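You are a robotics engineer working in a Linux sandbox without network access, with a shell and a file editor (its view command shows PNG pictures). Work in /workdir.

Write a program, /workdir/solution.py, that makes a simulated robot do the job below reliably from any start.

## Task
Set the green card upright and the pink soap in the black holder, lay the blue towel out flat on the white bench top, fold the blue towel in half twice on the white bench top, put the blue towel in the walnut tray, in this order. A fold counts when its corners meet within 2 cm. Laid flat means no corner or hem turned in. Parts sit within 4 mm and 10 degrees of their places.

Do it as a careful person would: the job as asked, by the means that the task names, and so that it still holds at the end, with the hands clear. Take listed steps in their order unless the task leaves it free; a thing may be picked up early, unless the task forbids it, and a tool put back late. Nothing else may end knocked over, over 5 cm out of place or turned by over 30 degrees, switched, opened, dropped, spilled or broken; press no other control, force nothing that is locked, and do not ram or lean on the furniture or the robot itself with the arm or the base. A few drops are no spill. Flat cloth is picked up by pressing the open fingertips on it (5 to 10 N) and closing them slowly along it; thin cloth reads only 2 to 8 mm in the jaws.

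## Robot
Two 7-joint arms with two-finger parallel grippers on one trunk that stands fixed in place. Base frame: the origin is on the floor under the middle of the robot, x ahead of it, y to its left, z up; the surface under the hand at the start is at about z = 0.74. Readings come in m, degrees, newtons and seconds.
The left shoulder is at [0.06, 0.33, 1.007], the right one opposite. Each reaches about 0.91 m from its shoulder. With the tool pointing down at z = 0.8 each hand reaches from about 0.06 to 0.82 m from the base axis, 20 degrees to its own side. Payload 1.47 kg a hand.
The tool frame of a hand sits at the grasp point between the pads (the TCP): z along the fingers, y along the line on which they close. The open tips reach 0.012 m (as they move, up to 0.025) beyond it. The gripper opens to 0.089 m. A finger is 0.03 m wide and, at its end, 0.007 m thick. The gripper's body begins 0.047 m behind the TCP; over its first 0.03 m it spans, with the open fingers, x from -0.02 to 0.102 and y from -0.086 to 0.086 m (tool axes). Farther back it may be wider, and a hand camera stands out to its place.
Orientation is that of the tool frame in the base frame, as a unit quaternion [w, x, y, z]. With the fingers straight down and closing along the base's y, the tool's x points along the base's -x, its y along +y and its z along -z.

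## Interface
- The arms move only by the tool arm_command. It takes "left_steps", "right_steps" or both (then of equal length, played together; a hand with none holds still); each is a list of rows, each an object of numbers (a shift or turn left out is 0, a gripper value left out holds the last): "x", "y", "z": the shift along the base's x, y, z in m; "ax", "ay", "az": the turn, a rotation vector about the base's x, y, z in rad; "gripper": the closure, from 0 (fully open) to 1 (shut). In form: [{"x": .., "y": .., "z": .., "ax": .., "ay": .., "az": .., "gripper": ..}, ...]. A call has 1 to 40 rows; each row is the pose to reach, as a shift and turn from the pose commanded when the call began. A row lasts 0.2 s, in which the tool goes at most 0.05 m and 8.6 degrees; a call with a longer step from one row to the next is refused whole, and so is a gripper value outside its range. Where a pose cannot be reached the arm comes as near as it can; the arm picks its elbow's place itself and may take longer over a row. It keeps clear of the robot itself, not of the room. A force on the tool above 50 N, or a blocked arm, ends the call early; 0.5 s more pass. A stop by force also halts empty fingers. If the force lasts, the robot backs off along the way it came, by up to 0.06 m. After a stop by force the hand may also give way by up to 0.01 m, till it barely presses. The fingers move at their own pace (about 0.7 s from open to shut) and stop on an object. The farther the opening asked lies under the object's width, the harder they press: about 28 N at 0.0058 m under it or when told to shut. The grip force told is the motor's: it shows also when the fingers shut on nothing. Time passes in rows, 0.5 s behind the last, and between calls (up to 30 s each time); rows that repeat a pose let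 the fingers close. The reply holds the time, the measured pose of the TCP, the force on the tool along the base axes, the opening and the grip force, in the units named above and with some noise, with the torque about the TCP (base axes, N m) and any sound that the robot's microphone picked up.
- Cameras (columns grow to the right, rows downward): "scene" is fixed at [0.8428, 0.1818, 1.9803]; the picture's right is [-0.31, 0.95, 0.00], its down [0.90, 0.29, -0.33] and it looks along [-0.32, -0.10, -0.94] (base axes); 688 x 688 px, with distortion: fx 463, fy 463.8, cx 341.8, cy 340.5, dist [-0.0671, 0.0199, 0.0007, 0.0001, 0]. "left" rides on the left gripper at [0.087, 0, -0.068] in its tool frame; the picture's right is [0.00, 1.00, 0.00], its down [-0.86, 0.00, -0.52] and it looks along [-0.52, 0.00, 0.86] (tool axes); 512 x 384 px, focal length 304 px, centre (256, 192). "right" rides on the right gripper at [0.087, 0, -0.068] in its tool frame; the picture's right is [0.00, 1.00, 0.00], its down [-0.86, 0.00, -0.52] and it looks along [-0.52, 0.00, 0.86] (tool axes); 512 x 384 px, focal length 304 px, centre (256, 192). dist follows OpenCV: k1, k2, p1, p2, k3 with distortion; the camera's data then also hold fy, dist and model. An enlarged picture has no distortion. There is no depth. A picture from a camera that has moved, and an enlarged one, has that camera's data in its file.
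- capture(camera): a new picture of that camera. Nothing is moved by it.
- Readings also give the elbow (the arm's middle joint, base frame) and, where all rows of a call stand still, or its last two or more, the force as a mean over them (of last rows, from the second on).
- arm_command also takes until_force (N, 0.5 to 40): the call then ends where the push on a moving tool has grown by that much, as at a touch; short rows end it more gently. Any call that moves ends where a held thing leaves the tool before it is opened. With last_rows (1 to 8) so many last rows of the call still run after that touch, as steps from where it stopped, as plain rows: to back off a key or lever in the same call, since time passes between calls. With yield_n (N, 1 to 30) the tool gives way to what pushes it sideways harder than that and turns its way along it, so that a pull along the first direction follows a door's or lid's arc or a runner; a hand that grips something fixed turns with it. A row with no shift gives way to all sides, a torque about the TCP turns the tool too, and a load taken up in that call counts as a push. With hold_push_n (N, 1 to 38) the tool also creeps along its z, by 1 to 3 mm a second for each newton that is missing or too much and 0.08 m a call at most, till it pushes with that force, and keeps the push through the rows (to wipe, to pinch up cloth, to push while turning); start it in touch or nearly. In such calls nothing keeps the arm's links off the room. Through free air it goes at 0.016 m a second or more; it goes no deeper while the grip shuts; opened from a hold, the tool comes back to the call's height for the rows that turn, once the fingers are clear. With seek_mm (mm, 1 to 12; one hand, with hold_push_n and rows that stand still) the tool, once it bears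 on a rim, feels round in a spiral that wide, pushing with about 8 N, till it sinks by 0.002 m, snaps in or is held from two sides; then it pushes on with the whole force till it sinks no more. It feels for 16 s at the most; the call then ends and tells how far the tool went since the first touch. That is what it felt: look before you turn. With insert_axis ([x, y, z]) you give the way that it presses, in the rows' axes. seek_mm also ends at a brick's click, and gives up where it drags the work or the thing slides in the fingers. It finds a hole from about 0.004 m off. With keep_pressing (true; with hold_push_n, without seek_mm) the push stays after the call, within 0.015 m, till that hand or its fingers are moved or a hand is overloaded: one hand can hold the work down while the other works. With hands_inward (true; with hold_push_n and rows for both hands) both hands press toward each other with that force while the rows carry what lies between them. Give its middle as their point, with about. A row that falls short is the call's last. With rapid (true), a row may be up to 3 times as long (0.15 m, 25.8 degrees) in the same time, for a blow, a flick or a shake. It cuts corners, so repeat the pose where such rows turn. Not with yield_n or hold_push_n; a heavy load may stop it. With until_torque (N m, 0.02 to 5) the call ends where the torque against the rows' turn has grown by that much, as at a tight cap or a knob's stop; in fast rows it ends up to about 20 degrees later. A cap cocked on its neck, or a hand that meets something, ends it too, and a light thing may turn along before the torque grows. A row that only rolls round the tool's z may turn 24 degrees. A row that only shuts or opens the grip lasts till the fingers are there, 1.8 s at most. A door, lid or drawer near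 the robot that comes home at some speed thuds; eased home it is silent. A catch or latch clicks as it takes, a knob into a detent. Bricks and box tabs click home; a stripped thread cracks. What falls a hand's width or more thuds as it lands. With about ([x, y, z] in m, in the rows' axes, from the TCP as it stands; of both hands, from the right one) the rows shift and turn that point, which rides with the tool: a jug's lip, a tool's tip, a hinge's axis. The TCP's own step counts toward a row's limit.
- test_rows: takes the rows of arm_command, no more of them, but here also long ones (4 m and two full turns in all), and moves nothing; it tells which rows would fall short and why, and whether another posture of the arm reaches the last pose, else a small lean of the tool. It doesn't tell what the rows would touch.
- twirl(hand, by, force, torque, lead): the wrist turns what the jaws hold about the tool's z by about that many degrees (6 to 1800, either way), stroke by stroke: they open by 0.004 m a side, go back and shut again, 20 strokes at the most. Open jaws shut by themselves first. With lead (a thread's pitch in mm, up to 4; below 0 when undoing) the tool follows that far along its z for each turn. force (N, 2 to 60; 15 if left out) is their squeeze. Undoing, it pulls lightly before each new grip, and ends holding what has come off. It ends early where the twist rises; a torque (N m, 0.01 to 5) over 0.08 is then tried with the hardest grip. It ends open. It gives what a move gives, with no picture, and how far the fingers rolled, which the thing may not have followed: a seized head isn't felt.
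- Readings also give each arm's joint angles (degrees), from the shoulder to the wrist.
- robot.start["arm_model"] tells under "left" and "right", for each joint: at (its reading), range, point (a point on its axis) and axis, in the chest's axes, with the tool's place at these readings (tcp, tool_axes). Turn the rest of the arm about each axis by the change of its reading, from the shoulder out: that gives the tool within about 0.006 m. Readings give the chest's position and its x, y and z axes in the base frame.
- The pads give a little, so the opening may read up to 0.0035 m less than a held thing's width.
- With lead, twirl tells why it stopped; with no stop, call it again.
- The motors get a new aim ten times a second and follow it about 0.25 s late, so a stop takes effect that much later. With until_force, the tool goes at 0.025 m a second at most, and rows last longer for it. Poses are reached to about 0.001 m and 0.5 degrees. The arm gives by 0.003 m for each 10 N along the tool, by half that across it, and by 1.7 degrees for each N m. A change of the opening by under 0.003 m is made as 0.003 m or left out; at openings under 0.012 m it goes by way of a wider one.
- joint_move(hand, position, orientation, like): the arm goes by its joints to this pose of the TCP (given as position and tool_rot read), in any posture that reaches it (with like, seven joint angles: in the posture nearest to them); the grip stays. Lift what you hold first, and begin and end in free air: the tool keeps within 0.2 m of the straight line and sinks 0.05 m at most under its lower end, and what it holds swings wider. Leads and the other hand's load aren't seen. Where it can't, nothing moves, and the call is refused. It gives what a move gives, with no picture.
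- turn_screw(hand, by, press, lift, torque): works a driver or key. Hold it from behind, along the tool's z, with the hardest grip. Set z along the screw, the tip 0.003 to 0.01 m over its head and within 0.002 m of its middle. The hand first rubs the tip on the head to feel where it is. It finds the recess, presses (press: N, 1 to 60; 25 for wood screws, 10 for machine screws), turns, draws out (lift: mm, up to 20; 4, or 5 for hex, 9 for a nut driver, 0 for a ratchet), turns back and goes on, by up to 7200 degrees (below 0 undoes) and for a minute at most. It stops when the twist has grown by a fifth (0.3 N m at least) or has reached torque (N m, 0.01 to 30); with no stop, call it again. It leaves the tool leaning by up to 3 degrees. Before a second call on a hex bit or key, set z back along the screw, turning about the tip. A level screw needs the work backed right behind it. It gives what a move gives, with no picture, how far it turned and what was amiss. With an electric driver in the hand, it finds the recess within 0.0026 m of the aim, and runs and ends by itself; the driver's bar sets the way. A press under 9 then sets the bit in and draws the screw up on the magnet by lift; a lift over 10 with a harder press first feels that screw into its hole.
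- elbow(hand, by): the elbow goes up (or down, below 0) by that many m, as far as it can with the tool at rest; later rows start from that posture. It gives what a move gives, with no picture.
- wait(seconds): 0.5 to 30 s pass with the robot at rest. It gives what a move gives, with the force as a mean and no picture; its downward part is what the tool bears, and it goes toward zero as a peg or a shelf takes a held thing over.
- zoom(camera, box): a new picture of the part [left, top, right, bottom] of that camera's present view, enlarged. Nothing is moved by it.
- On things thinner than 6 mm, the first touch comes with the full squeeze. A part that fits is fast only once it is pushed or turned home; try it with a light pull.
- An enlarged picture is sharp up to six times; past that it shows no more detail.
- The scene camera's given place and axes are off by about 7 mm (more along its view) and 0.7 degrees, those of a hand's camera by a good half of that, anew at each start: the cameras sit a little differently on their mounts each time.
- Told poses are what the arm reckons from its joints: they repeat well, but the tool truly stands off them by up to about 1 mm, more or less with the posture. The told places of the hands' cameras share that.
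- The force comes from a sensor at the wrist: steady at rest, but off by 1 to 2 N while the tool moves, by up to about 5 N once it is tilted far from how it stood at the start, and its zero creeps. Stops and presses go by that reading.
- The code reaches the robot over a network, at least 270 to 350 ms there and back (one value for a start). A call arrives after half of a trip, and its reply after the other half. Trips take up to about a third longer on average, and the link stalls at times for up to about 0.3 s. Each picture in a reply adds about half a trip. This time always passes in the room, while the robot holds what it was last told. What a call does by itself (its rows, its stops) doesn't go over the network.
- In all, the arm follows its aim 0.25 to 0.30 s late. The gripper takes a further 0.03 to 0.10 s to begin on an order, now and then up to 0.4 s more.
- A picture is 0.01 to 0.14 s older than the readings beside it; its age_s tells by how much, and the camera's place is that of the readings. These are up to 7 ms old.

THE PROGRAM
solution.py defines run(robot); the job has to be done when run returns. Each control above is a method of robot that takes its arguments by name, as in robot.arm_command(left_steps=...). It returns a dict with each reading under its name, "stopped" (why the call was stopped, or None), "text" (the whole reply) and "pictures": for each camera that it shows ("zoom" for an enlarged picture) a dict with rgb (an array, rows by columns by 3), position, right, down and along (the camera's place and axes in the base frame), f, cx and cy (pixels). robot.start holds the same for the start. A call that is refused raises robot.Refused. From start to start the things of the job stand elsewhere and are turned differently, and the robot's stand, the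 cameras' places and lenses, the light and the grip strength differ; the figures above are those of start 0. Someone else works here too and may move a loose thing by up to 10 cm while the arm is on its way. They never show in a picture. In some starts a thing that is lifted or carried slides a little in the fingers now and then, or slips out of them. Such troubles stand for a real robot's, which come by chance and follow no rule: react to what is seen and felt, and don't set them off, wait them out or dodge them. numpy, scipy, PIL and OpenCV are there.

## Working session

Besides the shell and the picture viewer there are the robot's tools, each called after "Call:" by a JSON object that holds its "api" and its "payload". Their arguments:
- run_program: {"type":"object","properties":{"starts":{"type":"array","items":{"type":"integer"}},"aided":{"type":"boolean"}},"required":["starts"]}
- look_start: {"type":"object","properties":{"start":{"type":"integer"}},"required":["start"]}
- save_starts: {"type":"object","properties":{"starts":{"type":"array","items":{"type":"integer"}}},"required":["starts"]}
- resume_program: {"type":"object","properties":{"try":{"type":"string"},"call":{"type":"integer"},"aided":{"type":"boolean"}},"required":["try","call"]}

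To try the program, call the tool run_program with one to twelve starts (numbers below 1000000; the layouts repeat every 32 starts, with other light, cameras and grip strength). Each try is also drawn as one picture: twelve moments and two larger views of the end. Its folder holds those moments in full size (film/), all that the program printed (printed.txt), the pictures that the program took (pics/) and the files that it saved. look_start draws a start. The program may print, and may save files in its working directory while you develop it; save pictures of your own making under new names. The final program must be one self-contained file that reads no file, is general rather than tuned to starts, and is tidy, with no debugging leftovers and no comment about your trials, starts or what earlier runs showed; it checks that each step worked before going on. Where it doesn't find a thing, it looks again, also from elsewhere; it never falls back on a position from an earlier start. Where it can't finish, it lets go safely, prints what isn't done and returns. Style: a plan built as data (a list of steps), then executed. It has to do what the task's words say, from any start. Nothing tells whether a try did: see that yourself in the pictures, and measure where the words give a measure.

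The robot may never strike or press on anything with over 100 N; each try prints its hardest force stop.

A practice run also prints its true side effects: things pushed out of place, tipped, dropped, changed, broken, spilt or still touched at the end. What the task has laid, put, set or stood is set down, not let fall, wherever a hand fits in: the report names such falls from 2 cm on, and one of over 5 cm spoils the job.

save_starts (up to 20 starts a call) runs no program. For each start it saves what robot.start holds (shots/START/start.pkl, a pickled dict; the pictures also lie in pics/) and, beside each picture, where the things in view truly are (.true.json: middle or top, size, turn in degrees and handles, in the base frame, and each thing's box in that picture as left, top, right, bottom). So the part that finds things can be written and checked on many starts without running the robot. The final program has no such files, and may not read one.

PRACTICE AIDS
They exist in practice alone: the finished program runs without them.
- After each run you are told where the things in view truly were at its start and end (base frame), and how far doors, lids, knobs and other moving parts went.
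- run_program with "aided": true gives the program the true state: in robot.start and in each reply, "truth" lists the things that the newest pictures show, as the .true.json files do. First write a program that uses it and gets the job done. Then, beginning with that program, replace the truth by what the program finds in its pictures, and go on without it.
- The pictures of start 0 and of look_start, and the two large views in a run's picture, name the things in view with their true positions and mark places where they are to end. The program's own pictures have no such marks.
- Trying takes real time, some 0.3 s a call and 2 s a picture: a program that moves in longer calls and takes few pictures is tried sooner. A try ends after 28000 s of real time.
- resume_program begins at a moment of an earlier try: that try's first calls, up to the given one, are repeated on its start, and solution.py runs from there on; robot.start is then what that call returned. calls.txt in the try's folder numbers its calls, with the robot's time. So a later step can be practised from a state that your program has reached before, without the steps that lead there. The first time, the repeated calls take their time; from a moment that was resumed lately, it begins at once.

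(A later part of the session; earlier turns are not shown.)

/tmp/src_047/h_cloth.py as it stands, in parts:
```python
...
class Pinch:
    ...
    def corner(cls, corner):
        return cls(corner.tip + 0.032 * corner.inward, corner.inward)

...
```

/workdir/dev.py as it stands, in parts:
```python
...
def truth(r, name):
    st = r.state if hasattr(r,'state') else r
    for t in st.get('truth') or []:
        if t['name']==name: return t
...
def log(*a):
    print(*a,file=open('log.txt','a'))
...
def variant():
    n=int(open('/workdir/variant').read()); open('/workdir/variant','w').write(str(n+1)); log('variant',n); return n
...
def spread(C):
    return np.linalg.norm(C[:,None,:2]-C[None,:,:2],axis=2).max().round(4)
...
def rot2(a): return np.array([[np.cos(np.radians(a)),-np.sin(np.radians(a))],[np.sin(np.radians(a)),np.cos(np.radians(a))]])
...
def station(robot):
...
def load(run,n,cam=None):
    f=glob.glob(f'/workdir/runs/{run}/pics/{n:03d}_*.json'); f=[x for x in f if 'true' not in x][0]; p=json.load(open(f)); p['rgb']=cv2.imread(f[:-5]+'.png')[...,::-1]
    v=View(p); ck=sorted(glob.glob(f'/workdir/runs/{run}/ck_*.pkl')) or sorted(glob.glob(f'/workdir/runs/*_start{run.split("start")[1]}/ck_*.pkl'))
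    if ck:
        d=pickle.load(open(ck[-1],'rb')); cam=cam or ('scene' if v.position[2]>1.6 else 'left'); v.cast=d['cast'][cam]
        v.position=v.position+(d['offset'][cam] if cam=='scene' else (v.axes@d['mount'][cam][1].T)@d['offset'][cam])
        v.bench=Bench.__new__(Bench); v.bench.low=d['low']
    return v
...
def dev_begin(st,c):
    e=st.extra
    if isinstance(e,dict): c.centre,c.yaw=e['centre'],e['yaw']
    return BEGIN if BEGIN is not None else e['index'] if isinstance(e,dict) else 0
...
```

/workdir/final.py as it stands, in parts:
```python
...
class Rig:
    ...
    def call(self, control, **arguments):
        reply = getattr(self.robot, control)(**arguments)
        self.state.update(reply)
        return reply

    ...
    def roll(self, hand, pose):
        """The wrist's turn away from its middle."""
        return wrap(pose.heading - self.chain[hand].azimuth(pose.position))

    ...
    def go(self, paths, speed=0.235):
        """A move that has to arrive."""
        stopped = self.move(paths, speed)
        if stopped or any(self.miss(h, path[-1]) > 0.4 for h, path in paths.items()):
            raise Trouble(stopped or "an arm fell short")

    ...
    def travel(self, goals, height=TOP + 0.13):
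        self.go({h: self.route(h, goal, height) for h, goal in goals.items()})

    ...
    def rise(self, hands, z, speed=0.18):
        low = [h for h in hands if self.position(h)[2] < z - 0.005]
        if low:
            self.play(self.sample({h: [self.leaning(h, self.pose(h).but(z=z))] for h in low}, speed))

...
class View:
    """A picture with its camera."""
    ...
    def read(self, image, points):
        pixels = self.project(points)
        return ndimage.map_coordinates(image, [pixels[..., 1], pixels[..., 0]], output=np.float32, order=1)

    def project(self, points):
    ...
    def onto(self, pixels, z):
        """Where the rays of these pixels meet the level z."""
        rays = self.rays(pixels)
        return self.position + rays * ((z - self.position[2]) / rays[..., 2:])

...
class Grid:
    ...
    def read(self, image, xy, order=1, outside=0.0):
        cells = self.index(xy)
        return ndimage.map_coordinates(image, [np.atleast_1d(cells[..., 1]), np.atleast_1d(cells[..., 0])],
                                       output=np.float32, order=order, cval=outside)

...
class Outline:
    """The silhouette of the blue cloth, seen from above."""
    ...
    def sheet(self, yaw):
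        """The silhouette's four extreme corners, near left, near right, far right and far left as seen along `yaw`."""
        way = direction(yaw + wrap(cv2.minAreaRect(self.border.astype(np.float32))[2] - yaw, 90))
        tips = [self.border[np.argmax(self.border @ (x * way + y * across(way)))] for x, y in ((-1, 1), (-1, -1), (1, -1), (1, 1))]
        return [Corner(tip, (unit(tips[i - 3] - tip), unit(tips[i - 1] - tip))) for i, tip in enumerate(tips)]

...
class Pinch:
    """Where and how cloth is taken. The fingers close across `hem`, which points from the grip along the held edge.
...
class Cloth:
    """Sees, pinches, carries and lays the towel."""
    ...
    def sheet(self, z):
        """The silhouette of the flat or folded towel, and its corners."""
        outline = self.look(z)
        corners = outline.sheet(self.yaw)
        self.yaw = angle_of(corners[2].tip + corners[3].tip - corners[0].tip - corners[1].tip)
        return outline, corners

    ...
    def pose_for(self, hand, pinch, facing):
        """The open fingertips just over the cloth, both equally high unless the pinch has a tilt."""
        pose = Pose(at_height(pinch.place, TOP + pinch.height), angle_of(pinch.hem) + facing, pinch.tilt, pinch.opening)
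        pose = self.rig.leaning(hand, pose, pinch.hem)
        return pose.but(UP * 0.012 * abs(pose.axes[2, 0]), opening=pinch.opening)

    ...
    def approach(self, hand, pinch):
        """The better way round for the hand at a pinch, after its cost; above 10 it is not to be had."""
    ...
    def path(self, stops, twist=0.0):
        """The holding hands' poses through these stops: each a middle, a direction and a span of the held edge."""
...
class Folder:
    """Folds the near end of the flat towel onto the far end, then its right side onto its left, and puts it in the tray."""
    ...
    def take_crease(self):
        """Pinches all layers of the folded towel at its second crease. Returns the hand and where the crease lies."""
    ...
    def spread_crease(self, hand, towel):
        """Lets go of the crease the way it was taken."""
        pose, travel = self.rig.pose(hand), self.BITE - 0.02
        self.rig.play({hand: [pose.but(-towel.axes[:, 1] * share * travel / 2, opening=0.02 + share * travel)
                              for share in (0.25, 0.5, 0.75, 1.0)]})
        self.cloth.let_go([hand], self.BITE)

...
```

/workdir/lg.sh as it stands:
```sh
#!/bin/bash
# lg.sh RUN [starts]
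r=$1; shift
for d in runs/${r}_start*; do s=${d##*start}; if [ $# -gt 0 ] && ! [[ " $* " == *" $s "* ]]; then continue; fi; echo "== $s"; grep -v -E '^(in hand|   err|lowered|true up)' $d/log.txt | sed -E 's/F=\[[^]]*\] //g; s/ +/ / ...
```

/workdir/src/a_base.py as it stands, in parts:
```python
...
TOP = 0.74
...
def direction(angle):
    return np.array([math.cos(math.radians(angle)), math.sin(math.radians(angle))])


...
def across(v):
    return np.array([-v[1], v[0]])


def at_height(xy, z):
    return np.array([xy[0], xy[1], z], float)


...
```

View /workdir/v/a.png

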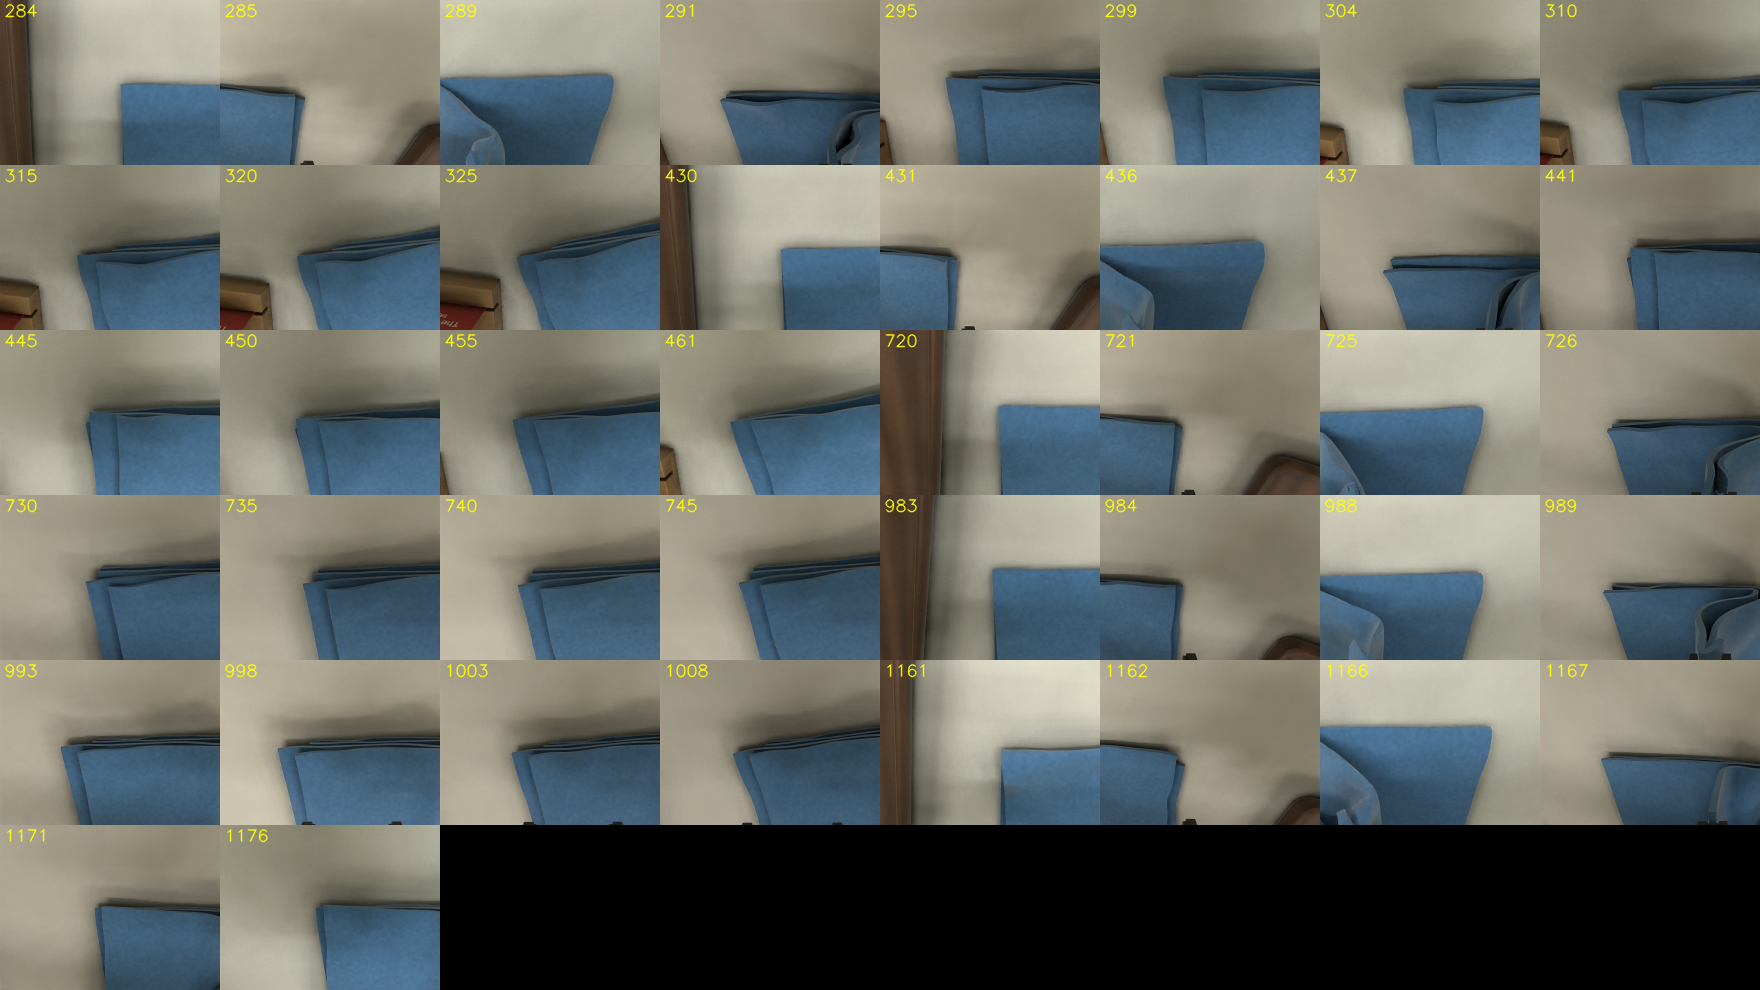

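```bash
cd /workdir; for d in runs/10[0-9]_* runs/11[0-9]_*; do [ -f $d/log.txt ] && grep -q 'OVER rel' $d/log.txt && { echo "== $d"; grep -E 'OVER rel|  layers .*true \[\[.*\], \[.*\], \[|overhang' $d/log.txt | sed -E 's/top err.*//; s/est .*\| //; s/ seen.*base \[[^]]*\]//' | head -7 | cut -c1-150; }; done | head -120; stat -c '%y %n' runs/113_start*/ck_0.pkl runs/122_start10*/pics/004_scene.png runs/122_start10*/film.png
```

```text
== runs/100_start57
  OVER rel [[-1, 9], [-29, -81], [9, -56]] z [3, 11, 49, 59] hands [[-20, -50], [-181, -54]] [0.0074, 0.0152]
== runs/103_start57
  OVER rel [[-1, 8], [-2, -46], [8, -45]] z [3, 11, 72, 75] hands [[-19, -45], [-181, -50]] [0.0047, 0.0047]
== runs/108_start57
  OVER rel [[-1, 9], [-5, -49], [2, -46]] z [3, 11, 69, 77] hands [[-20, -47], [-181, -51]] [0.007, 0.0137]
  layers 248 right true [[0, 9], [4, 8], [2, -15]] SPREAD 24.1 
  overhang -3.1
  layers 252 left true [[0, 9], [4, 8], [2, -15]] SPREAD 24.1 
  layers 257 left true [[-2, 8], [2, 8], [2, -12]] SPREAD 20.4 
  layers 262 scene true [[-2, 8], [2, 8], [1, -12]] SPREAD 20.4 
  layers 277 right true [[-1, 6], [7, 6], [5, -8]] SPREAD 15.8 
== runs/112_start14
  OVER rel [[2, 4], [-4, -59], [-3, -59]] z [5, 11, 55, 79] hands [[-19, -54], [-191, -56]] [0.012, 0.0087]
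  layers 181 right true [[2, 4], [1, 9], [-4, -9]] SPREAD 18.7 
  overhang 5.3
  layers 185 left true [[2, 4], [1, 9], [-4, -9]] SPREAD 18.7 
  layers 190 left true [[2, 4], [0, 9], [-5, -9]] SPREAD 18.7 
  layers 195 left true [[1, 3], [-1, 8], [-5, -9]] SPREAD 17.5 
  layers 200 scene true [[1, 3], [0, 8], [-6, -8]] SPREAD 17.5 
== runs/112_start3
  OVER rel [[-6, 3], [-9, -70], [-8, -58]] z [3, 13, 50, 80] hands [[-20, -58], [-190, -59]] [0.0056, 0.0036]
  layers 180 left true [[-6, 3], [1, 2], [2, -24]] SPREAD 28.2 
  overhang 5.1
  layers 184 left true [[-6, 3], [1, 2], [2, -24]] SPREAD 28.2 
  layers 189 left true [[-7, 3], [0, 2], [2, -19]] SPREAD 23.7 
  layers 194 left true [[-6, 3], [0, 3], [6, -19]] SPREAD 24.4 
  layers 199 left true [[-7, 2], [-1, 3], [7, -17]] SPREAD 23.3 
== runs/113_start6
  OVER rel [[-2, 2], [-5, -57], [-4, -56]] z [3, 9, 59, 92] hands [[-25, -55], [-194, -52]] [0.0077, 0.0096]
  layers 215 left true [[-1, 2], [-4, 23], [-4, 11]] SPREAD 23.0 
  overhang 19.4
  layers 219 left true [[-1, 2], [-4, 23], [-4, 11]] SPREAD 23.0 
  layers 224 left true [[-1, 3], [-4, 24], [-4, 11]] SPREAD 24.0 
  layers 230 scene true [[-1, 3], [-4, 24], [-3, 11]] SPREAD 24.0 
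== runs/118_start12
  OVER rel [[-6, 10], [-4, -52], [-4, -50]] z [3, 8, 60, 78] hands [[-20, -49], [-191, -69]] [0.0069, 0.0099]
  layers 234 right true [[-6, 10], [-12, 11], [-8, -11]] SPREAD 22.8 
  overhang 1.2
  layers 239 right true [[-6, 10], [-12, 11], [-8, -11]] SPREAD 22.8 
  layers 244 right true [[-7, 10], [-13, 12], [-9, -7]] SPREAD 19.9 
  layers 249 right true [[-8, 10], [-14, 10], [-9, -5]] SPREAD 17.5 
  layers 254 right true [[-9, 2], [-14, 2], [-9, -2]] SPREAD 14.0 
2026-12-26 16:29:44.801158683 +0000 runs/113_start12/ck_0.pkl
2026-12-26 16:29:43.177579990 +0000 runs/113_start6/ck_0.pkl
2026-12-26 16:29:41.970202652 +0000 runs/113_start8/ck_0.pkl
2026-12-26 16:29:44.899013807 +0000 runs/113_start9/ck_0.pkl
1970-01-01 00:00:00.000000000 +0000 runs/122_start100/pics/004_scene.png
1970-01-01 00:00:00.000000000 +0000 runs/122_start101/pics/004_scene.png
1970-01-01 00:00:00.000000000 +0000 runs/122_start100/film.png
1970-01-01 00:00:00.000000000 +0000 runs/122_start101/film.png
```

```bash
cd /workdir; for d in runs/0[5-9][0-9]_* runs/10[0-9]_*; do f=$d/log.txt; [ -f $f ] || continue; if grep -q -E "LANDED|layers \[\[" $f; then echo "${d#runs/} $(grep -E "^\{'" $f | head -1 | cut -c1-110) | $(grep -E 'LANDED|layers \[\[' $f | head -1 | sed -E 's/.*(layers|rel) (\[\[.*\]\]) z.*SPREAD ([0-9.]+).*/\2 \3/')"; fi; done | tail -60; grep -h -E '^\[.*(F[0-9]+ d0|worm F|tug F)' runs/*/log.txt | sed -E 's/^\[[^]]*\] //; s/top .*//' | tail -30
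```

```text
053_start57  | [[0, 0], [-10, 9], [-11, -38], [-15, -37]] 47.0
054_start57  | [[0, 0], [-10, 9], [-13, -36], [-19, -34]] 45.1
055_start57 {'sweep': 0, 'comb': [(0, 0, 0.03), (0.01, 0, 0.04), (0.06, 0.004, 0.04)]} | [[0, 0], [-11, 9], [-11, -38], [-15, -37]] 47.0
056_start57 {'comb': [(0, 0, 0.03), (0.01, 0, 0.04), (0.06, 0.004, 0.04)]} | [[0, 0], [-9, 10], [-15, -33], [-20, -32]] 43.4
057_start57 {'end': -20, 'short': 0.05, 'z': 0.03, 'comb': [(0, 0, 0.02), (0.02, 0.01, 0.02), (0.05, 0.015, 0.02)]} | [[0, 0], [-10, 9], [-4, -50], [-12, -45]] 59.3
059_start57 {'zi': 0.028, 'push': 0, 'x0': 0.085, 'inx': 0.022} | [[0, 0], [-10, 10], [-16, 12], [-12, -9]] 21.4
060_start57 {'zi': 0.023, 'push': 0, 'x0': 0.085, 'inx': 0.022} | [[0, 0], [-10, 10], [-16, 12], [-12, -9]] 21.4
061_start57 {'zi': 0.024, 'push': 2, 'x0': 0.075, 'inx': 0.022} | [[0, 0], [-10, 10], [-16, 12], [-12, -9]] 21.4
062_start57 {'zi': 0.026, 'push': 0, 'x0': 0.125, 'inx': 0.03} | [[0, 0], [-10, 10], [-16, 12], [-12, -9]] 21.4
063_start57  | [[0, 0], [-9, 10], [-18, -34], [-21, -33]] 44.9
064_start57 {'op': 0.04, 'inset': 0.012, 'sweep': 0.016, 'short': 0.038} | [[0, 0], [-10, 9], [-11, -29], [-14, -27]] 38.0
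065_start57 {'comb': [(0, 0, 0.016), (0, 0, 0.016), (0.02, 0.035, 0.016)]} | [[0, 0], [-9, 10], [-17, -33], [-22, -32]] 44.0
066_start57 {'z': 0.06, 'short': 0.045} | [[0, 0], [-10, 9], [-15, -35], [-18, -34]] 44.3
067_start57 {'short': 0.04, 'z': 0.03, 'comb': [(0, 0, 0.02), (0, 0, 0.02), (0.05, 0.015, 0.02)]} | [[0, 0], [-9, 10], [-17, -25], [-21, -23]] 35.9
068_start57 {'z': 0.06, 'short': 0.07} | [[0, 0], [-10, 9], [-7, -58], [-3, -60]] 69.4
069_start57 {'z': 0.05, 'short': 0.06} | [[0, 0], [-10, 9], [-7, -49], [-3, -50]] 59.4
070_start57 {'z': 0.07, 'short': 0.08} | [[0, 0], [-10, 9], [-9, -67], [-4, -68]] 77.3
071_start57 {'z': 0.06, 'short': 0.07, 'sweep': 0} | [[0, 0], [-11, 9], [-1, -60], [-2, -66]] 75.7
072_start57  | [[0, 0], [-12, 6], [-1, -18], [1, -31]] 39.2
077_start57  | [[0, 0], [-11, 9], [-4, 1], [-5, -10]] 19.9
078_start57 {'more': 14} | [[0, 0], [-10, 10], [-3, 1], [-4, -10]] 20.9
079_start57  | [[0, 0], [-8, 13], [-3, 2], [-2, -3]] 16.4
080_start57 {'zc': 0.07, 'path': [(0.15, 0.07, 14), (0.06, 0.07, 14), (0, 0.025, 14)]} | [[0, 0], [-9, 12], [-3, 3], [-3, -6]] 19.4
081_start57 {'lc': -30, 'path': [(0.15, 0.09, -30), (0.05, 0.09, -30), (0, 0.025, 0)]} | [[0, 0], [-7, 13], [-1, 4], [-1, 4]] 14.9
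082_start57 {'lc': 40, 'path': [(0.15, 0.09, 40), (0.05, 0.09, 40), (0, 0.025, 20)]} | [[0, 0], [-7, 12], [-2, -1], [-5, -16]] 28.5
083_start57 {'zc': 0.05, 'lc': 0, 'path': [(0.15, 0.055, 0), (0.05, 0.055, 0), (0, 0.025, 0)]} | [[0, 0], [-9, 11], [-2, 1], [-3, -8]] 19.7
084_start57 {'lc': -50, 'path': [(0.15, 0.09, -50), (0.04, 0.09, -50), (-0.015, 0.025, 0)]} | [[0, 0], [0, 9], [3, 18], [-18, 47]] 50.8
085_start57 {'lc': -30, 'path': [(0.15, 0.09, -30), (0.04, 0.09, -30), (0.0, 0.045, -30), (-0.015, 0.025, 0)]} | [[0, 0], [-7, 13], [-1, 4], [-1, 4]] 14.9
086_start57 {'lc': -10, 'zc': 0.075, 'path': [(0.15, 0.075, -40), (0.04, 0.075, -40), (0.0, 0.045, -35), (-0.015, 0.022, - | [[0, 0], [-8, 12], [-1, 2], [-3, -6]] 18.0
087_start57  | [[0, 0], [-6, 8], [5, -1], [2, -16]] 25.3
090_start57 {'short': 0.058} | [[-6, 7], [-8, 10], [-9, -8]] 18.0
091_start57 {'short': 0.058} | [[0, 9], [-2, 22], [1, -12]] 34.1
092_start57 {'short': 0.058} | [[0, 9], [2, 8], [-2, -10]] 19.1
093_start57 {'short': 0.062, 'peak': 0.47, 'z': 0.065} | [[0, 8], [7, 9], [4, -13]] 22.2
094_start57  | [[0, 8], [2, 10], [-1, -11]] 21.2
095_start57 {'rel': [(0, 0, None), (0.006, 0, 0.02), (0.012, 0, 0.03), (0.022, 0, 0.05), (0.035, 0.003, 0.07), (0.035, 0.0 | [[-1, 9], [3, 13], [1, -12]] 25.1
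096_start57 {'rel': [(0, 0, None), (0.006, 0, 0.02), (0.012, 0, 0.03), (0.022, 0, 0.05), (0.035, 0.003, 0.07), (0.035, 0.0 | [[0, 9], [-2, 9], [0, -21]] 30.1
097_start57 {'rel': [(0, 0, None), (0.006, 0, 0.02), (0.012, 0, 0.03), (0.022, 0, 0.05), (0.035, 0.003, 0.07), (0.035, 0.0 | [[0, 8], [11, 13], [4, -4]] 18.4
098_start57 {'rel': [(0, 0, None), (0.006, 0, 0.02), (0.012, 0, 0.03), (0.022, 0, 0.05), (0.035, 0.003, 0.07), (0.035, 0.0 | [[0, 9], [4, 17], [0, -5]] 22.4
099_start57 {'rel': [(0, 0, None), (0.006, 0, 0.02), (0.012, 0, 0.03), (0.022, 0, 0.05), (0.035, 0.003, 0.07), (0.035, 0.0 | [[0, 8], [7, 13], [1, -10]] 23.8
100_start57 {'inset': 0.029, 'tilt': 7, 'short': 0.06} | [[-1, 8], [14, 10], [6, -5]] 17.2
101_start57 {'inset': 0.029, 'tilt': 7, 'sweep': 0, 'short': 0.06} | [[133, 214], [132, 222], [140, 217]] 258.3
102_start57 {'inset': 0.042, 'tilt': 0, 'sweep': 0, 'short': 0.075, 'z': 0.07} | [[-132, -219], [-1, 9], [-6, -92]] 263.0
103_start57 {'sweep': -0.021} | [[-1, 8], [-33, 7], [-39, -9]] 41.6
108_start57  | [[0, 0], [-2, 8], [2, 8], [1, -12]] 20.4
F4 d0.01 base [622.0, 189.0] rel [[-6, 8], [6, 0], [4, -15]] z [3, 10, 13, 21] SPREAD 25.1 
F1 d0.01 base [622.0, 186.0] rel [[-6, 8], [6, 0], [4, -15]] z [3, 10, 13, 20] SPREAD 25.1 
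F4 d0.008 op0.05 tilt7 base [627.0, 169.0] rel [[-6, 8], [5, -1], [2, -16]] z [3, 10, 13, 21] SPREAD 25.3 
F8 d0.012 op0.05 tilt7 base [627.0, 169.0] rel [[-6, 8], [5, -1], [2, -16]] z [3, 10, 13, 21] SPREAD 25.3 
F4 d0.008 op0.05 tilt7 base [627.0, 169.0] rel [[-6, 8], [5, -1], [2, -17]] z [3, 10, 12, 21] SPREAD 26.2 
F8 d0.012 op0.05 tilt7 base [626.0, 168.0] rel [[-6, 9], [6, 0], [3, -14]] z [3, 10, 13, 20] SPREAD 24.7 
worm F4 d0.015 op0.04 base [626.0, 177.0] rel [[-6, 8], [5, -1], [3, -8]] z [3, 10, 13, 21] SPREAD 18.4 
worm F8 d0.015 op0.04 base [625.0, 187.0] rel [[-7, 7], [5, -1], [3, -6]] z [3, 10, 13, 21] SPREAD 16.4 
tug F5 d0.0 op0.04 base [623.0, 175.0] rel [[-5, 8], [6, 0], [5, -23]] z [3, 10, 13, 19] SPREAD 32.6 
tug F8 d0.0 op0.04 base [622.0, 180.0] rel [[-6, 7], [5, 0], [8, -29]] z [3, 10, 13, 19] SPREAD 38.6 
```

```bash
cd /workdir; for r in 059 060 061 062 079 081 082 086; do echo "== $r"; grep -v -E 'resumed|look|close|pinched|sides' runs/${r}_start57/log.txt | sed -E 's/F=\[[^]]*\] //g; s/ +/ /g' | cut -c1-140 | tail -5; done; W=200 ./lg.sh 114 | tail -20;  W=200 ./lg.sh 115 | tail -12; ls runs | tail -14 | tr '\n' ' '
```

```text
== 059
 ~~~~~~^^^^^^^^^^^^^^^^^^^^^^^^^^^^^^^^^^^
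 File "/workdir/src/b_rig.py", line 198, in go
 raise Trouble(stopped or "an arm fell short")
<run_path>.Trouble: an arm fell short

== 060
[291 rt4] before layers [[0, 0], [-10, 10], [-16, 12], [-12, -9]] z [3, 9, 15, 21] # [3, 0, 1, 2] SPREAD 21.4 open 0.28 top 0.788
[299.1 rt11] down l: p=[0.3 0.52 1. ] o=0.0402 r: p=[0.587 0.083 0.763] o=0.0
[301.6 rt18] stroked l: p=[0.3 0.52 1. ] o=0.0402 r: p=[0.586 0.168 0.762] o=0.0
 TEXT 134 clock: 303.5 left_position: [0.3005, 0.5199, 1.0247] left_tool_rot: [-0.001, 0.944, 0.329, -0.001] left_ft_force: [0.3, 0.3, 0.8] 
[308 rt27] after layers [[0, 0], [-12, 7], [-19, 8], [-9, -6]] z [3, 9, 14, 20] # [3, 0, 1, 2] SPREAD 20.6 open 0.27 top 0.789
== 061
{'zi': 0.024, 'push': 2, 'x0': 0.075, 'inx': 0.022}
[291 rt4] before layers [[0, 0], [-10, 10], [-16, 12], [-12, -9]] z [3, 9, 15, 21] # [3, 0, 1, 2] SPREAD 21.4 open 0.28 top 0.788
[298.3 rt10] down l: p=[0.3 0.52 1. ] o=0.0402 r: p=[0.585 0.093 0.762] o=0.0
[301.2 rt18] stroked l: p=[0.3 0.52 1. ] o=0.0402 r: p=[0.587 0.113 0.756] o=0.0
[307 rt26] after layers [[0, 0], [-11, 8], [-18, 10], [-12, -9]] z [3, 9, 14, 21] # [3, 0, 1, 2] SPREAD 20.6 open 0.28 top 0.788
== 062
{'zi': 0.026, 'push': 0, 'x0': 0.125, 'inx': 0.03}
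[291 rt4] before layers [[0, 0], [-10, 10], [-16, 12], [-12, -9]] z [3, 9, 15, 21] # [3, 0, 1, 2] SPREAD 21.4 open 0.28 top 0.788
[299.0 rt12] down l: p=[0.3 0.52 1. ] o=0.0402 r: p=[0.577 0.043 0.766] o=0.0
[302.2 rt21] stroked l: p=[0.3 0.52 1. ] o=0.0402 r: p=[0.58 0.168 0.766] o=0.0
[308 rt29] after layers [[0, 0], [-12, 6], [-19, 7], [-9, -9]] z [3, 9, 14, 20] # [3, 0, 1, 2] SPREAD 20.2 open 0.28 top 0.787
== 079
{}
[315 rt49] down layers [[0, 0], [-8, 13], [-3, 2], [-2, -3]] z [3, 8, 9, 26] # [3, 0, 1, 2] SPREAD 16.4 open 0.16 top 0.861
[319 rt64] down layers [[0, 0], [-9, 6], [0, -6], [3, -23]] z [8, 15, 18, 27] # [3, 0, 1, 2] SPREAD 30.6 open 0.21 top 0.809
[324 rt77] TRAY layers [[0, 0], [-9, 6], [1, -5], [2, -21]] z [8, 15, 18, 25] # [3, 0, 1, 2] SPREAD 29.2 open 0.26 top 0.784
[0.563, -0.332, 0.752] [[0.10285457642526445, -0.0689957650020581], [0.1141689449950958, 0.07609036479724975], [-0.10214307610914128, 0.0921
== 081
{'lc': -30, 'path': [(0.15, 0.09, -30), (0.05, 0.09, -30), (0, 0.025, 0)]}
[315 rt26] down layers [[0, 0], [-7, 13], [-1, 4], [-1, 4]] z [3, 7, 10, 21] # [3, 0, 1, 2] SPREAD 14.9 open 0.13 top 0.863
[319 rt45] down layers [[0, 0], [-6, 7], [2, -4], [1, -16]] z [8, 15, 18, 25] # [3, 0, 1, 2] SPREAD 23.9 open 0.21 top 0.808
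[325 rt66] TRAY layers [[0, 0], [-6, 7], [1, -2], [1, -15]] z [8, 15, 18, 25] # [3, 0, 1, 2] SPREAD 23.0 open 0.26 top 0.786
[0.563, -0.332, 0.752] [[0.09891338240527957, -0.07207261235563261], [0.1169844230199379, 0.07118393192889914], [-0.09987099047029935, 0.096
== 082
{'lc': 40, 'path': [(0.15, 0.09, 40), (0.05, 0.09, 40), (0, 0.025, 20)]}
[315 rt23] down layers [[0, 0], [-7, 12], [-2, -1], [-5, -16]] z [3, 9, 11, 20] # [3, 0, 1, 2] SPREAD 28.5 open 0.18 top 0.852
[320 rt43] down layers [[0, 0], [-9, 6], [1, -9], [3, -30]] z [8, 15, 19, 25] # [3, 0, 1, 2] SPREAD 37.4 open 0.23 top 0.8
[325 rt52] TRAY layers [[0, 0], [-10, 6], [1, -9], [3, -28]] z [8, 15, 18, 24] # [3, 0, 1, 2] SPREAD 35.8 open 0.26 top 0.784
[0.563, -0.332, 0.752] [[0.10170820665537338, -0.06557730947923157], [0.11529466097695526, 0.08407364504588102], [-0.10521992348942193, 0.09
== 086
{'lc': -10, 'zc': 0.075, 'path': [(0.15, 0.075, -40), (0.04, 0.075, -40), (0.0, 0.045, -35), (-0.015, 0.022, -10)]}
[316 rt28] down layers [[0, 0], [-8, 12], [-1, 2], [-3, -6]] z [3, 9, 9, 17] # [3, 0, 1, 2] SPREAD 18.0 open 0.13 top 0.851
[320 rt48] down layers [[0, 0], [-8, 5], [2, -4], [1, -14]] z [8, 15, 17, 25] # [3, 0, 1, 2] SPREAD 21.3 open 0.2 top 0.817
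[326 rt67] TRAY layers [[0, 0], [-8, 5], [1, -2], [1, -13]] z [8, 15, 17, 25] # [3, 0, 1, 2] SPREAD 19.8 open 0.26 top 0.787
[0.563, -0.332, 0.752] [[0.104, -0.078], [0.111, 0.065], [-0.104, 0.08], [-0.114, -0.061]]
== 9
resumed /workdir/runs/113_start9/ck_13.pkl
[22 rt13] CK 13 STEP 1 set the green card upright in the 
 survey {'tray': [526, -8], 'card': [486, 616], 'lder': [454, 616], 'soap': [481, 729]}
seated green card 1.0 [ 1.8942 -0.8935 1.6724] 0.9663424524629329 -0.300931376593212
[72 rt53] CK 41 STEP 2 set the pink soap in the black hol
STOPPED
== 57
resumed /workdir/runs/108_start57/ck_233.pkl
[540 rt2] look 234 area 0.51 open 0.52 | 0.3 #1 d217 | 0.3 #3 d211 | 0.4 #2 d5
 close 236 right none
[556.9 rt25] pinched lean [14] l: p=[0.3 0.52 1. ] o=0.0402 r: p=[ 0.536 -0.099 0.745] o=0.0074
 close 240 right none
[563 rt38] over top-base L,R [[-1, 8], [75, 114]] z [48, 11, 3, 48] open 0.28
[572 rt48] look 246 area 0.27 open 0.28 | 0.4 #3 d132 | 2.6 #3 d166 | 3.8 #3 d107
 sides [143. 215. 164. 214.] filled 1.055
[572 rt48] TRUE top-base L,R [[-75, -124], [-1, 8]] z [14, 9, 3, 30] open 0.28
113_start12 113_start6 113_start8 113_start9 114_start9 115_start57 116_start57 117_start12 118_start12 119_start6 120_start6 121_start6 122_start100 122_start101 
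```

```bash
cd /workdir; W=160 ./lg.sh 112 3 | sed -n '/STEP 5/,$p' | head -30; ls runs/112_start3/ck_* runs/108_start57/ck_* runs/118_start12/ck_*; sed -n '172,190p' runs/112_start3/calls.txt | tr '\n' ';'
```

```text
[341 rt564] CK 165 STEP 5 fold the blue towel in half again
[341 rt565] look 166 area 0.50 open 0.52 | 0.1 #2 d218 | 0.1 #3 d223 | 1.9 #3 d4
 second fold (np.float64(5.910400536875541), ('right', 'left'), 6, {'right': 180, 'left': 180})
 close 169 right doubt 0.4 moved [-1. -6.] #0 d222.9
 close 170 left doubt 3.0 moved [ 4. -5.] #0 d1.5
[364.1 rt599] pinched lean [15, 16] l: p=[ 0.631 -0.014 0.746] o=0.0067 r: p=[ 0.461 -0.033 0.749] o=0.0065
 close 174 right doubt 3.4 moved [-2. -6.] #2 d218.7
 close 175 left doubt 7.1 moved [ 4. -2.] #1 d0.9
 OVER rel [[-6, 3], [-9, -70], [-8, -58]] z [3, 13, 50, 80] hands [[-20, -58], [-190, -59]] seen [1.0, -1.0] base [619.0, 244.0] [0.0056, 0.0036]
 layers 180 left est [[7, 24], [6, 25], [4, 26]] 26.3 | true [[-6, 3], [1, 2], [2, -24]] SPREAD 28.2 top err [-10, 3]
 overhang 5.1
 layers 184 left est [[12, 18], [8, 25], [6, 25]] 26.2 | true [[-6, 3], [1, 2], [2, -24]] SPREAD 28.2 top err [-11, 2]
 layers 189 left est [[7, 14], [2, 22], [2, 22]] 21.8 | true [[-7, 3], [0, 2], [2, -19]] SPREAD 23.7 top err [-6, 1]
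 layers 194 left est [[2, 13], [-3, 21], [-3, 21]] 21.0 | true [[-6, 3], [0, 3], [6, -19]] SPREAD 24.4 top err [-4, 2]
 layers 199 left est [[0, 10], [-5, 18], [-5, 18]] 19.2 | true [[-7, 2], [-1, 3], [7, -17]] SPREAD 23.3 top err [-3, 2]
 layers 204 left est [[-2, 8], [-5, 13], [-7, 14]] 15.3 | true [[-5, 1], [0, 2], [8, -13]] SPREAD 18.4 top err [-3, 2]
 layers 209 left est [[1, 1], [-4, 11], [-6, 12]] 13.6 | true [[-6, 1], [-1, 3], [7, -10]] SPREAD 16.6 top err [-3, 0]
 survey {'tray': [510, -347], 'soap': [292, 411], 'card': [344, 417], 'lder': [316, 413]}
[442 rt746] look 216 area 0.25 open 0.27 | 0.1 #0 d132 | 0.1 #2 d257 | 3.1 #2 d217 | 5.4 #3 d3
 sides [143.8 213. 142.3 218.4] filled 1.042 yaw 21 [0.53 0.186]
[442 rt746] TRUE layers [[0, 0], [-5, 3], [0, 3], [4, -9]] z [3, 7, 14, 22] # [1, 2, 3, 0] SPREAD 15.3 open 0.27 top 0.77
 layers 217 scene est [[-2, 8], [-3, 10], [-3, 10]] 10.0 | true [[-5, 3], [0, 3], [4, -9]] SPREAD 15.3 top err [-5, 4]
[442 rt747] CK 217 STEP 6 put the blue towel in the walnut t
[442 rt748] look 218 area 0.25 open 0.27 | 0.0 #0 d131 | 0.2 #2 d257 | 3.3 #2 d217 | 5.4 #3 d4
 carrier [(np.float64(153.02809175327405), 'left', 180), (np.float64(23.60355816255244), 'right', 180)]
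[457.3 rt764] pinched lean [14] l: p=[0.301 0.52 1. ] o=0.0391 r: p=[0.538 0.177 0.748] o=0.0168
 again walnut tray [-2. 2. 0.] False
[475 rt815] look 230 area 0.25 open 0.26 | 1.6 #0 d128 | 3.1 #2 d219 | 3.8 #2 d255
 layers 232 right est [[-2, 12], [-2, 12], [-4, 13]] 13.7 | true [[-2, 1], [6, 1], [11, -12]] SPREAD 18.4 top err [-3, -1]
 layers 237 right est [[1, -1], [-4, 12], [-5, 13]] 15.3 | true [[-2, 1], [6, 2], [12, -12]] SPREAD 19.2 top err [-3, 0]
runs/108_start57/ck_233.pkl
runs/108_start57/ck_262.pkl
runs/112_start3/ck_0.pkl
runs/112_start3/ck_117.pkl
runs/112_start3/ck_13.pkl
runs/112_start3/ck_145.pkl
runs/112_start3/ck_165.pkl
runs/112_start3/ck_217.pkl
runs/112_start3/ck_48.pkl
runs/112_start3/ck_70.pkl
runs/118_start12/ck_209.pkl
runs/118_start12/ck_264.pkl
172 364.1 s arm_command;173 367.3 s arm_command;174 367.6 s zoom;175 368.1 s zoom;176 370.3 s arm_command;177 370.6 s capture;178 372.4 s arm_command;179 373.8 s arm_command;180 374.1 s zoom;181 379.9 s arm_command;182 382.6 s arm_command;183 384.2 s arm_command;184 384.5 s zoom;185 386.3 s arm_command;186 390.1 s arm_command;187 391.9 s arm_command;188 393.4 s arm_command;189 393.7 s zoom;190 395.5 s arm_command;
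```

```bash
cd /workdir; echo 0 > variant; cat >> dev.py <<'E'
def landed(robot):
    st,_=station(robot); c=Cloth(st); dev_begin(st,c); c.centre=np.array(truth(st.rig,'blue towel')['centre'][:2]) if truth(st.rig,'blue towel') else None; F=Folder(c)
    return st,c,F
def state2(F,tag):
    rig=F.rig; rig.call('capture',camera='scene'); t=truth(rig,'blue towel'); C=np.array(t['own_corners']); R=rot2(F.cloth.yaw)
    if not hasattr(F,'order'): F.order=np.argsort(C[:,2])
    o=F.order; log(f'[{rig.state["clock"]:.0f}]',tag,((C[o[1:],:2]-C[o[0],:2])@R*1000).round().astype(int).tolist(),'base',(C[o[0],:2]@R*1000).round().astype(int).tolist(),'z',((C[o,2]-TOP)*1000).round().astype(int).tolist(),'SPREAD %.1f'%(spread(C)*1000),'top',t['top_z'])
def iron(F,hand,corner,z,x0,x1,inx,op=0.0,speed=0.06,lean=0):
    rig=F.rig; along=direction(F.cloth.yaw); way=across(along); p=lambda x:corner.tip-inx*along-x*way
    pin=Pinch(p(x0),-along,op,height=z,tilt=lean*way); fac=F.cloth.approach(hand,pin)[1]; a=F.cloth.pose_for(hand,pin,fac); b=F.cloth.pose_for(hand,Pinch(p(x1),-along,op,height=z,tilt=lean*way),fac)
    rig.travel({hand:a},TOP+0.08); rig.go({hand:[b]},speed); rig.rise([hand],TOP+0.09)
E
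cat > solution.py <<'E'
exec(open('/workdir/dev.py').read())
CK={'3':'112_start3/ck_165'}[os.getcwd().split('start')[-1]]
def run(robot):
    st,c,F=landed(robot); rig=st.rig
    K=c.sheet(TOP+0.015)[1]; state2(F,'before'); v=variant()
    if v==0:
        hand,towel=F.take_crease(); F.spread_crease(hand,towel); state2(F,'pinch+release')
        hand,towel=F.take_crease(); path=partial(F.carrying,hand,c.holding[hand])
        rig.go({hand:path(towel,F.LIFT+F.LAY)},0.1); F.spread_crease(hand,towel); state2(F,'settle')
    if v==1:
        for z in (0.028,0.025,0.022):
            iron(F,'left',K[3],z,0.16,0.015,0.04); state2(F,'iron %g'%z)
E
```

```text
(no output)
```

Call:
{"api": "resume_program", "payload": {"try": "112_start3", "call": 179, "aided": true}}

```text
start 3: the program crashed; ended at 421 s after 20 calls; force stops 0; side effects: gt towel is still touched; picture: runs/123_start3/film.png
truly, at the start (base frame, m): black holder middle [0.313, 0.413, 0.755], turned -81.0 degrees; green card middle [0.54, 0.301, 0.783], turned -61.0 degrees; pink soap middle [0.235, 0.146, 0.749], turned -107.0 degrees; blue towel middle [0.361, 0.008, 0.759], its own corners [[0.292, -0.026, 0.743], [0.427, -0.08, 0.743], [0.383, 0.181, 0.744], [0.25, -0.053, 0.768]], 30% lying open; white bench top top [0.529, 0.0, 0.74], turned -90.0 degrees; tray top [0.512, -0.349, 0.745], turned -76.0 degrees; cream card middle [0.577, 0.321, 0.783], turned -61.0 degrees; red card middle [0.613, 0.341, 0.783], turned -61.0 degrees; oak card rack middle [0.577, 0.321, 0.751], turned -61.0 degrees; walnut tray middle [0.512, -0.349, 0.752], turned -76.0 degrees
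truly, at the end (base frame, m): black holder middle [0.312, 0.413, 0.755], turned -81.0 degrees; green card middle [0.344, 0.417, 0.791], turned 99.0 degrees; pink soap middle [0.294, 0.411, 0.765], turned -81.0 degrees; blue towel middle [0.52, 0.216, 0.791], its own corners [[0.61, 0.282, 0.778], [0.63, 0.216, 0.744], [0.626, 0.234, 0.748], [0.609, 0.276, 0.746]], 11% lying open; white bench top top [0.529, 0.0, 0.74], turned -90.0 degrees; tray top [0.512, -0.349, 0.745], turned -76.0 degrees; cream card middle [0.577, 0.321, 0.783], turned -61.0 degrees; oak card rack middle [0.577, 0.321, 0.751], turned -61.0 degrees; red card middle [0.614, 0.341, 0.783], turned -61.0 degrees; box of nitrile gloves middle [0.779, 0.54, 0.773], turned -86.0 degrees
Traceback (most recent call last):
  File "solution.py", line 9, in run
    rig.go({hand:path(towel,F.LIFT+F.LAY)},0.1); F.spread_crease(hand,towel); state2(F,'settle')
    ~~~~~~^^^^^^^^^^^^^^^^^^^^^^^^^^^^^^^^^^^^^
  File "/workdir/src/b_rig.py", line 201, in go
    raise Trouble(stopped or "an arm fell short")
<run_path>.Trouble: an arm fell short
```

Call:
{"api": "resume_program", "payload": {"try": "112_start3", "call": 179, "aided": true}}

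```text
start 3: the program ran to its end; ended at 407 s after 16 calls; force stops 0; side effects: none; picture: runs/124_start3/film.png
truly, at the start (base frame, m): black holder middle [0.313, 0.413, 0.755], turned -81.0 degrees; green card middle [0.54, 0.301, 0.783], turned -61.0 degrees; pink soap middle [0.235, 0.146, 0.749], turned -107.0 degrees; blue towel middle [0.361, 0.008, 0.759], its own corners [[0.292, -0.026, 0.743], [0.427, -0.08, 0.743], [0.383, 0.181, 0.744], [0.25, -0.053, 0.768]], 30% lying open; white bench top top [0.529, 0.0, 0.74], turned -90.0 degrees; tray top [0.512, -0.349, 0.745], turned -76.0 degrees; cream card middle [0.577, 0.321, 0.783], turned -61.0 degrees; red card middle [0.613, 0.341, 0.783], turned -61.0 degrees; oak card rack middle [0.577, 0.321, 0.751], turned -61.0 degrees; walnut tray middle [0.512, -0.349, 0.752], turned -76.0 degrees
truly, at the end (base frame, m): black holder middle [0.312, 0.413, 0.755], turned -81.0 degrees; green card middle [0.344, 0.417, 0.791], turned 99.0 degrees; pink soap middle [0.294, 0.411, 0.765], turned -81.0 degrees; blue towel middle [0.529, 0.214, 0.755], its own corners [[0.582, 0.311, 0.787], [0.582, 0.298, 0.743], [0.579, 0.285, 0.749], [0.584, 0.296, 0.754]], 24% lying open; white bench top top [0.529, 0.0, 0.74], turned -90.0 degrees; tray top [0.512, -0.349, 0.745], turned -76.0 degrees; cream card middle [0.568, 0.357, 0.783], turned -75.0 degrees; red card middle [0.611, 0.362, 0.783], turned -75.0 degrees; oak card rack middle [0.57, 0.352, 0.751], turned -75.0 degrees; box of nitrile gloves middle [0.779, 0.54, 0.773], turned -86.0 degrees; walnut tray middle [0.512, -0.349, 0.752], turned -76.0 degrees
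```

```bash
cd /workdir; grep -h -E 'SPREAD|Trouble|pinched' runs/12[34]_start3/log.txt | cut -c1-200
```

```text
[383] before [[-6, 3], [1, 2], [2, -24]] base [646, 160] z [3, 9, 18, 25] SPREAD 28.2 top 0.776
[395.2 rt515] pinched lean [14]  l: p=[0.3  0.52 1.  ] F=[ 0.6 -0.3  0.1] o=0.0396 r: p=[0.525 0.147 0.749] F=[-1.5 -2.6 11.3] o=0.0163
[400] pinch+release [[-6, 4], [1, 1], [0, -22]] base [654, 158] z [3, 9, 18, 27] SPREAD 26.6 top 0.774
[416.7 rt553] pinched lean [14]  l: p=[0.3  0.52 1.  ] F=[ 0.8 -0.3  0. ] o=0.0396 r: p=[0.522 0.164 0.749] F=[-2.1 -2.7 11.7] o=0.0175
[382] before [[-6, 3], [1, 2], [2, -24]] base [646, 160] z [3, 9, 18, 25] SPREAD 28.2 top 0.776
[392] iron 0.028 [[-6, 3], [1, 2], [2, -24]] base [646, 160] z [3, 9, 18, 25] SPREAD 28.2 top 0.776
[400] iron 0.025 [[-5, -2], [1, 1], [7, -4]] base [623, 210] z [3, 8, 14, 41] SPREAD 12.0 top 0.781
[407] iron 0.022 [[-5, -12], [2, -2], [2, 13]] base [616, 218] z [3, 9, 14, 47] SPREAD 26.2 top 0.797
```

```bash
cd /workdir; sed -n 1,205p src/c_view.py | grep -n -E 'def |class ' ; sed -n '/^class Eyes/,/def gauge/p' src/c_view.py
```

```text
5:class View:
8:    def __init__(self, picture):
20:    def hide(self, points):
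26:    def colour(self):
31:    def red(self):
35:    def blue(self):
39:    def shade(self):
47:    def read(self, image, points):
51:    def project(self, points):
63:    def rays(self, pixels):
69:    def onto(self, pixels, z):
74:    def inside(self, pixels, margin=0):
78:class Grid:
81:    def __init__(self, low, high, cell):
85:    def place(self, cells):
88:    def index(self, xy):
91:    def places(self, mask):
94:    def read(self, image, xy, order=1, outside=0.0):
99:    def from_above(self, view, z, image=None):
108:class Bench:
113:    def __init__(self, view):
127:    def high(self):
130:    def margin(self, points):
136:class Eyes:
141:    def __init__(self, rig, pictures):
148:    def correct(self, camera, view):
164:    def look(self, camera, points=None):
178:    def balance(self, camera, view, points):
185:    def gauge(self, hand, view):
class Eyes:
    """The three cameras, with what has been learnt of their colour casts and mounts."""

    FINGERTIPS = np.array([[0.0124, -0.0506, 0.012], [0.0124, 0.0506, 0.012]])

    def __init__(self, rig, pictures):
        self.rig = rig
        self.whole = {camera: View(picture) for camera, picture in pictures.items()}
        self.mount = {h: rig.tool(h).inverse() @ Frame(self.whole[h].position, self.whole[h].axes) for h in HANDS}
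        self.cast = {camera: np.ones(3) for camera in pictures}
        self.offset = {camera: np.zeros(3) for camera in pictures}

    def correct(self, camera, view):
        view.cast = self.cast[camera]
        if camera == "scene":
            view.position = view.position + self.offset[camera]
            for solid in self.rig.solids("left") + self.rig.solids("right"):
                view.hide(solid)
            return view
        tool, opening = self.rig.tool(camera), self.rig.opening(camera)
        view.position = view.position + tool.axes @ self.offset[camera]
        for side in (-1, 1):
            inner, tip = side * (opening / 2 - 0.001), tip_reach(opening) + 0.001
            end = box_corners([(-0.017, inner, -0.035), (0.017, inner + side * 0.011, tip)])
            knuckle = box_corners([(-0.02, inner, -0.045), (0.02, inner + side * 0.035, -0.028)])
            view.hide(tool.outward(np.vstack([end, knuckle])))
        return view

    def look(self, camera, points=None):
        """A new picture, enlarged to the part that holds these points."""
        if points is None:
            return self.correct(camera, View(self.rig.call("capture", camera=camera)["pictures"][camera]))
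        whole = copy(self.whole[camera])
        if camera in HANDS:
            frame = self.rig.tool(camera) @ self.mount[camera]
            whole.position, whole.axes = frame.origin, frame.axes
        pixels = np.clip(whole.project(points), 0, whole.size)
        size = whole.size * np.clip(np.max(np.ptp(pixels, axis=0) / whole.size), 1 / 6, 1.0)
        low = np.clip((pixels.min(0) + pixels.max(0) - size) / 2, 0, whole.size - size)
        reply = self.rig.call("zoom", camera=camera, box=np.round(np.r_[low, low + size]).astype(int).tolist())
        return self.correct(camera, View(reply["pictures"]["zoom"]))

    def balance(self, camera, view, points):
        """Takes the colour seen at these points for white."""
        pixels = np.round(view.project(points)).astype(int)
        columns, rows = pixels[view.inside(pixels)].T
        white = np.median(view.rgb[rows, columns], axis=0) + 4.0
        self.cast[camera] = white / white[1]

    def gauge(self, hand, view):
```

```bash
cd /workdir; cat > t33.py <<'E'
exec(open('/workdir/dev.py').read())
import sys
def ld(run,n):
    f=[x for x in glob.glob(f'/workdir/runs/{run}/pics/{n:03d}_*.json') if 'true' not in x][0]; p=json.load(open(f)); p['rgb']=cv2.imread(f[:-5]+'.png')[...,::-1]
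    v=View(p); w=np.median(v.rgb.reshape(-1,3)[v.rgb.reshape(-1,3).min(1)>130],axis=0)+4.0; v.cast=w/w[1]; return v
ims=[]
for n,m in ((330,None),(465,None),(749,None),(1012,None)):
    for k in range(n,n+6):
        try: v=ld('122_start100',k)
        except IndexError: continue
        c=v.onto(np.array([v.size/2.]),TOP)[0][:2]
        if v.focal<1200:
            O=Outline(v,c,0.36,TOP+0.018); K=O.sheet(0); T=np.array([x.tip for x in K])
            print(k,round(v.focal),(np.linalg.norm(T-np.roll(T,-1,0),axis=1)*1000).round(),'filled %.3f'%(O.area/cv2.contourArea(T.astype(np.float32))),O.plain)
            if k==n: u=v.project(np.array([at_height(T.mean(0),TOP)]))[0].astype(int); ims.append(cv2.resize(v.rgb[u[1]-140:u[1]+140,u[0]-140:u[0]+140,::-1],(420,420)))
        else: print(k,round(v.focal))
cv2.imwrite('v/a.png',np.hstack(ims))
E
python3 t33.py
```

```text
Traceback (most recent call last):
  File "/workdir/t33.py", line 12, in <module>
    if v.focal<1200:
       ^^^^^^^^^^^^
ValueError: The truth value of an array with more than one element is ambiguous. Use a.any() or a.all()
```

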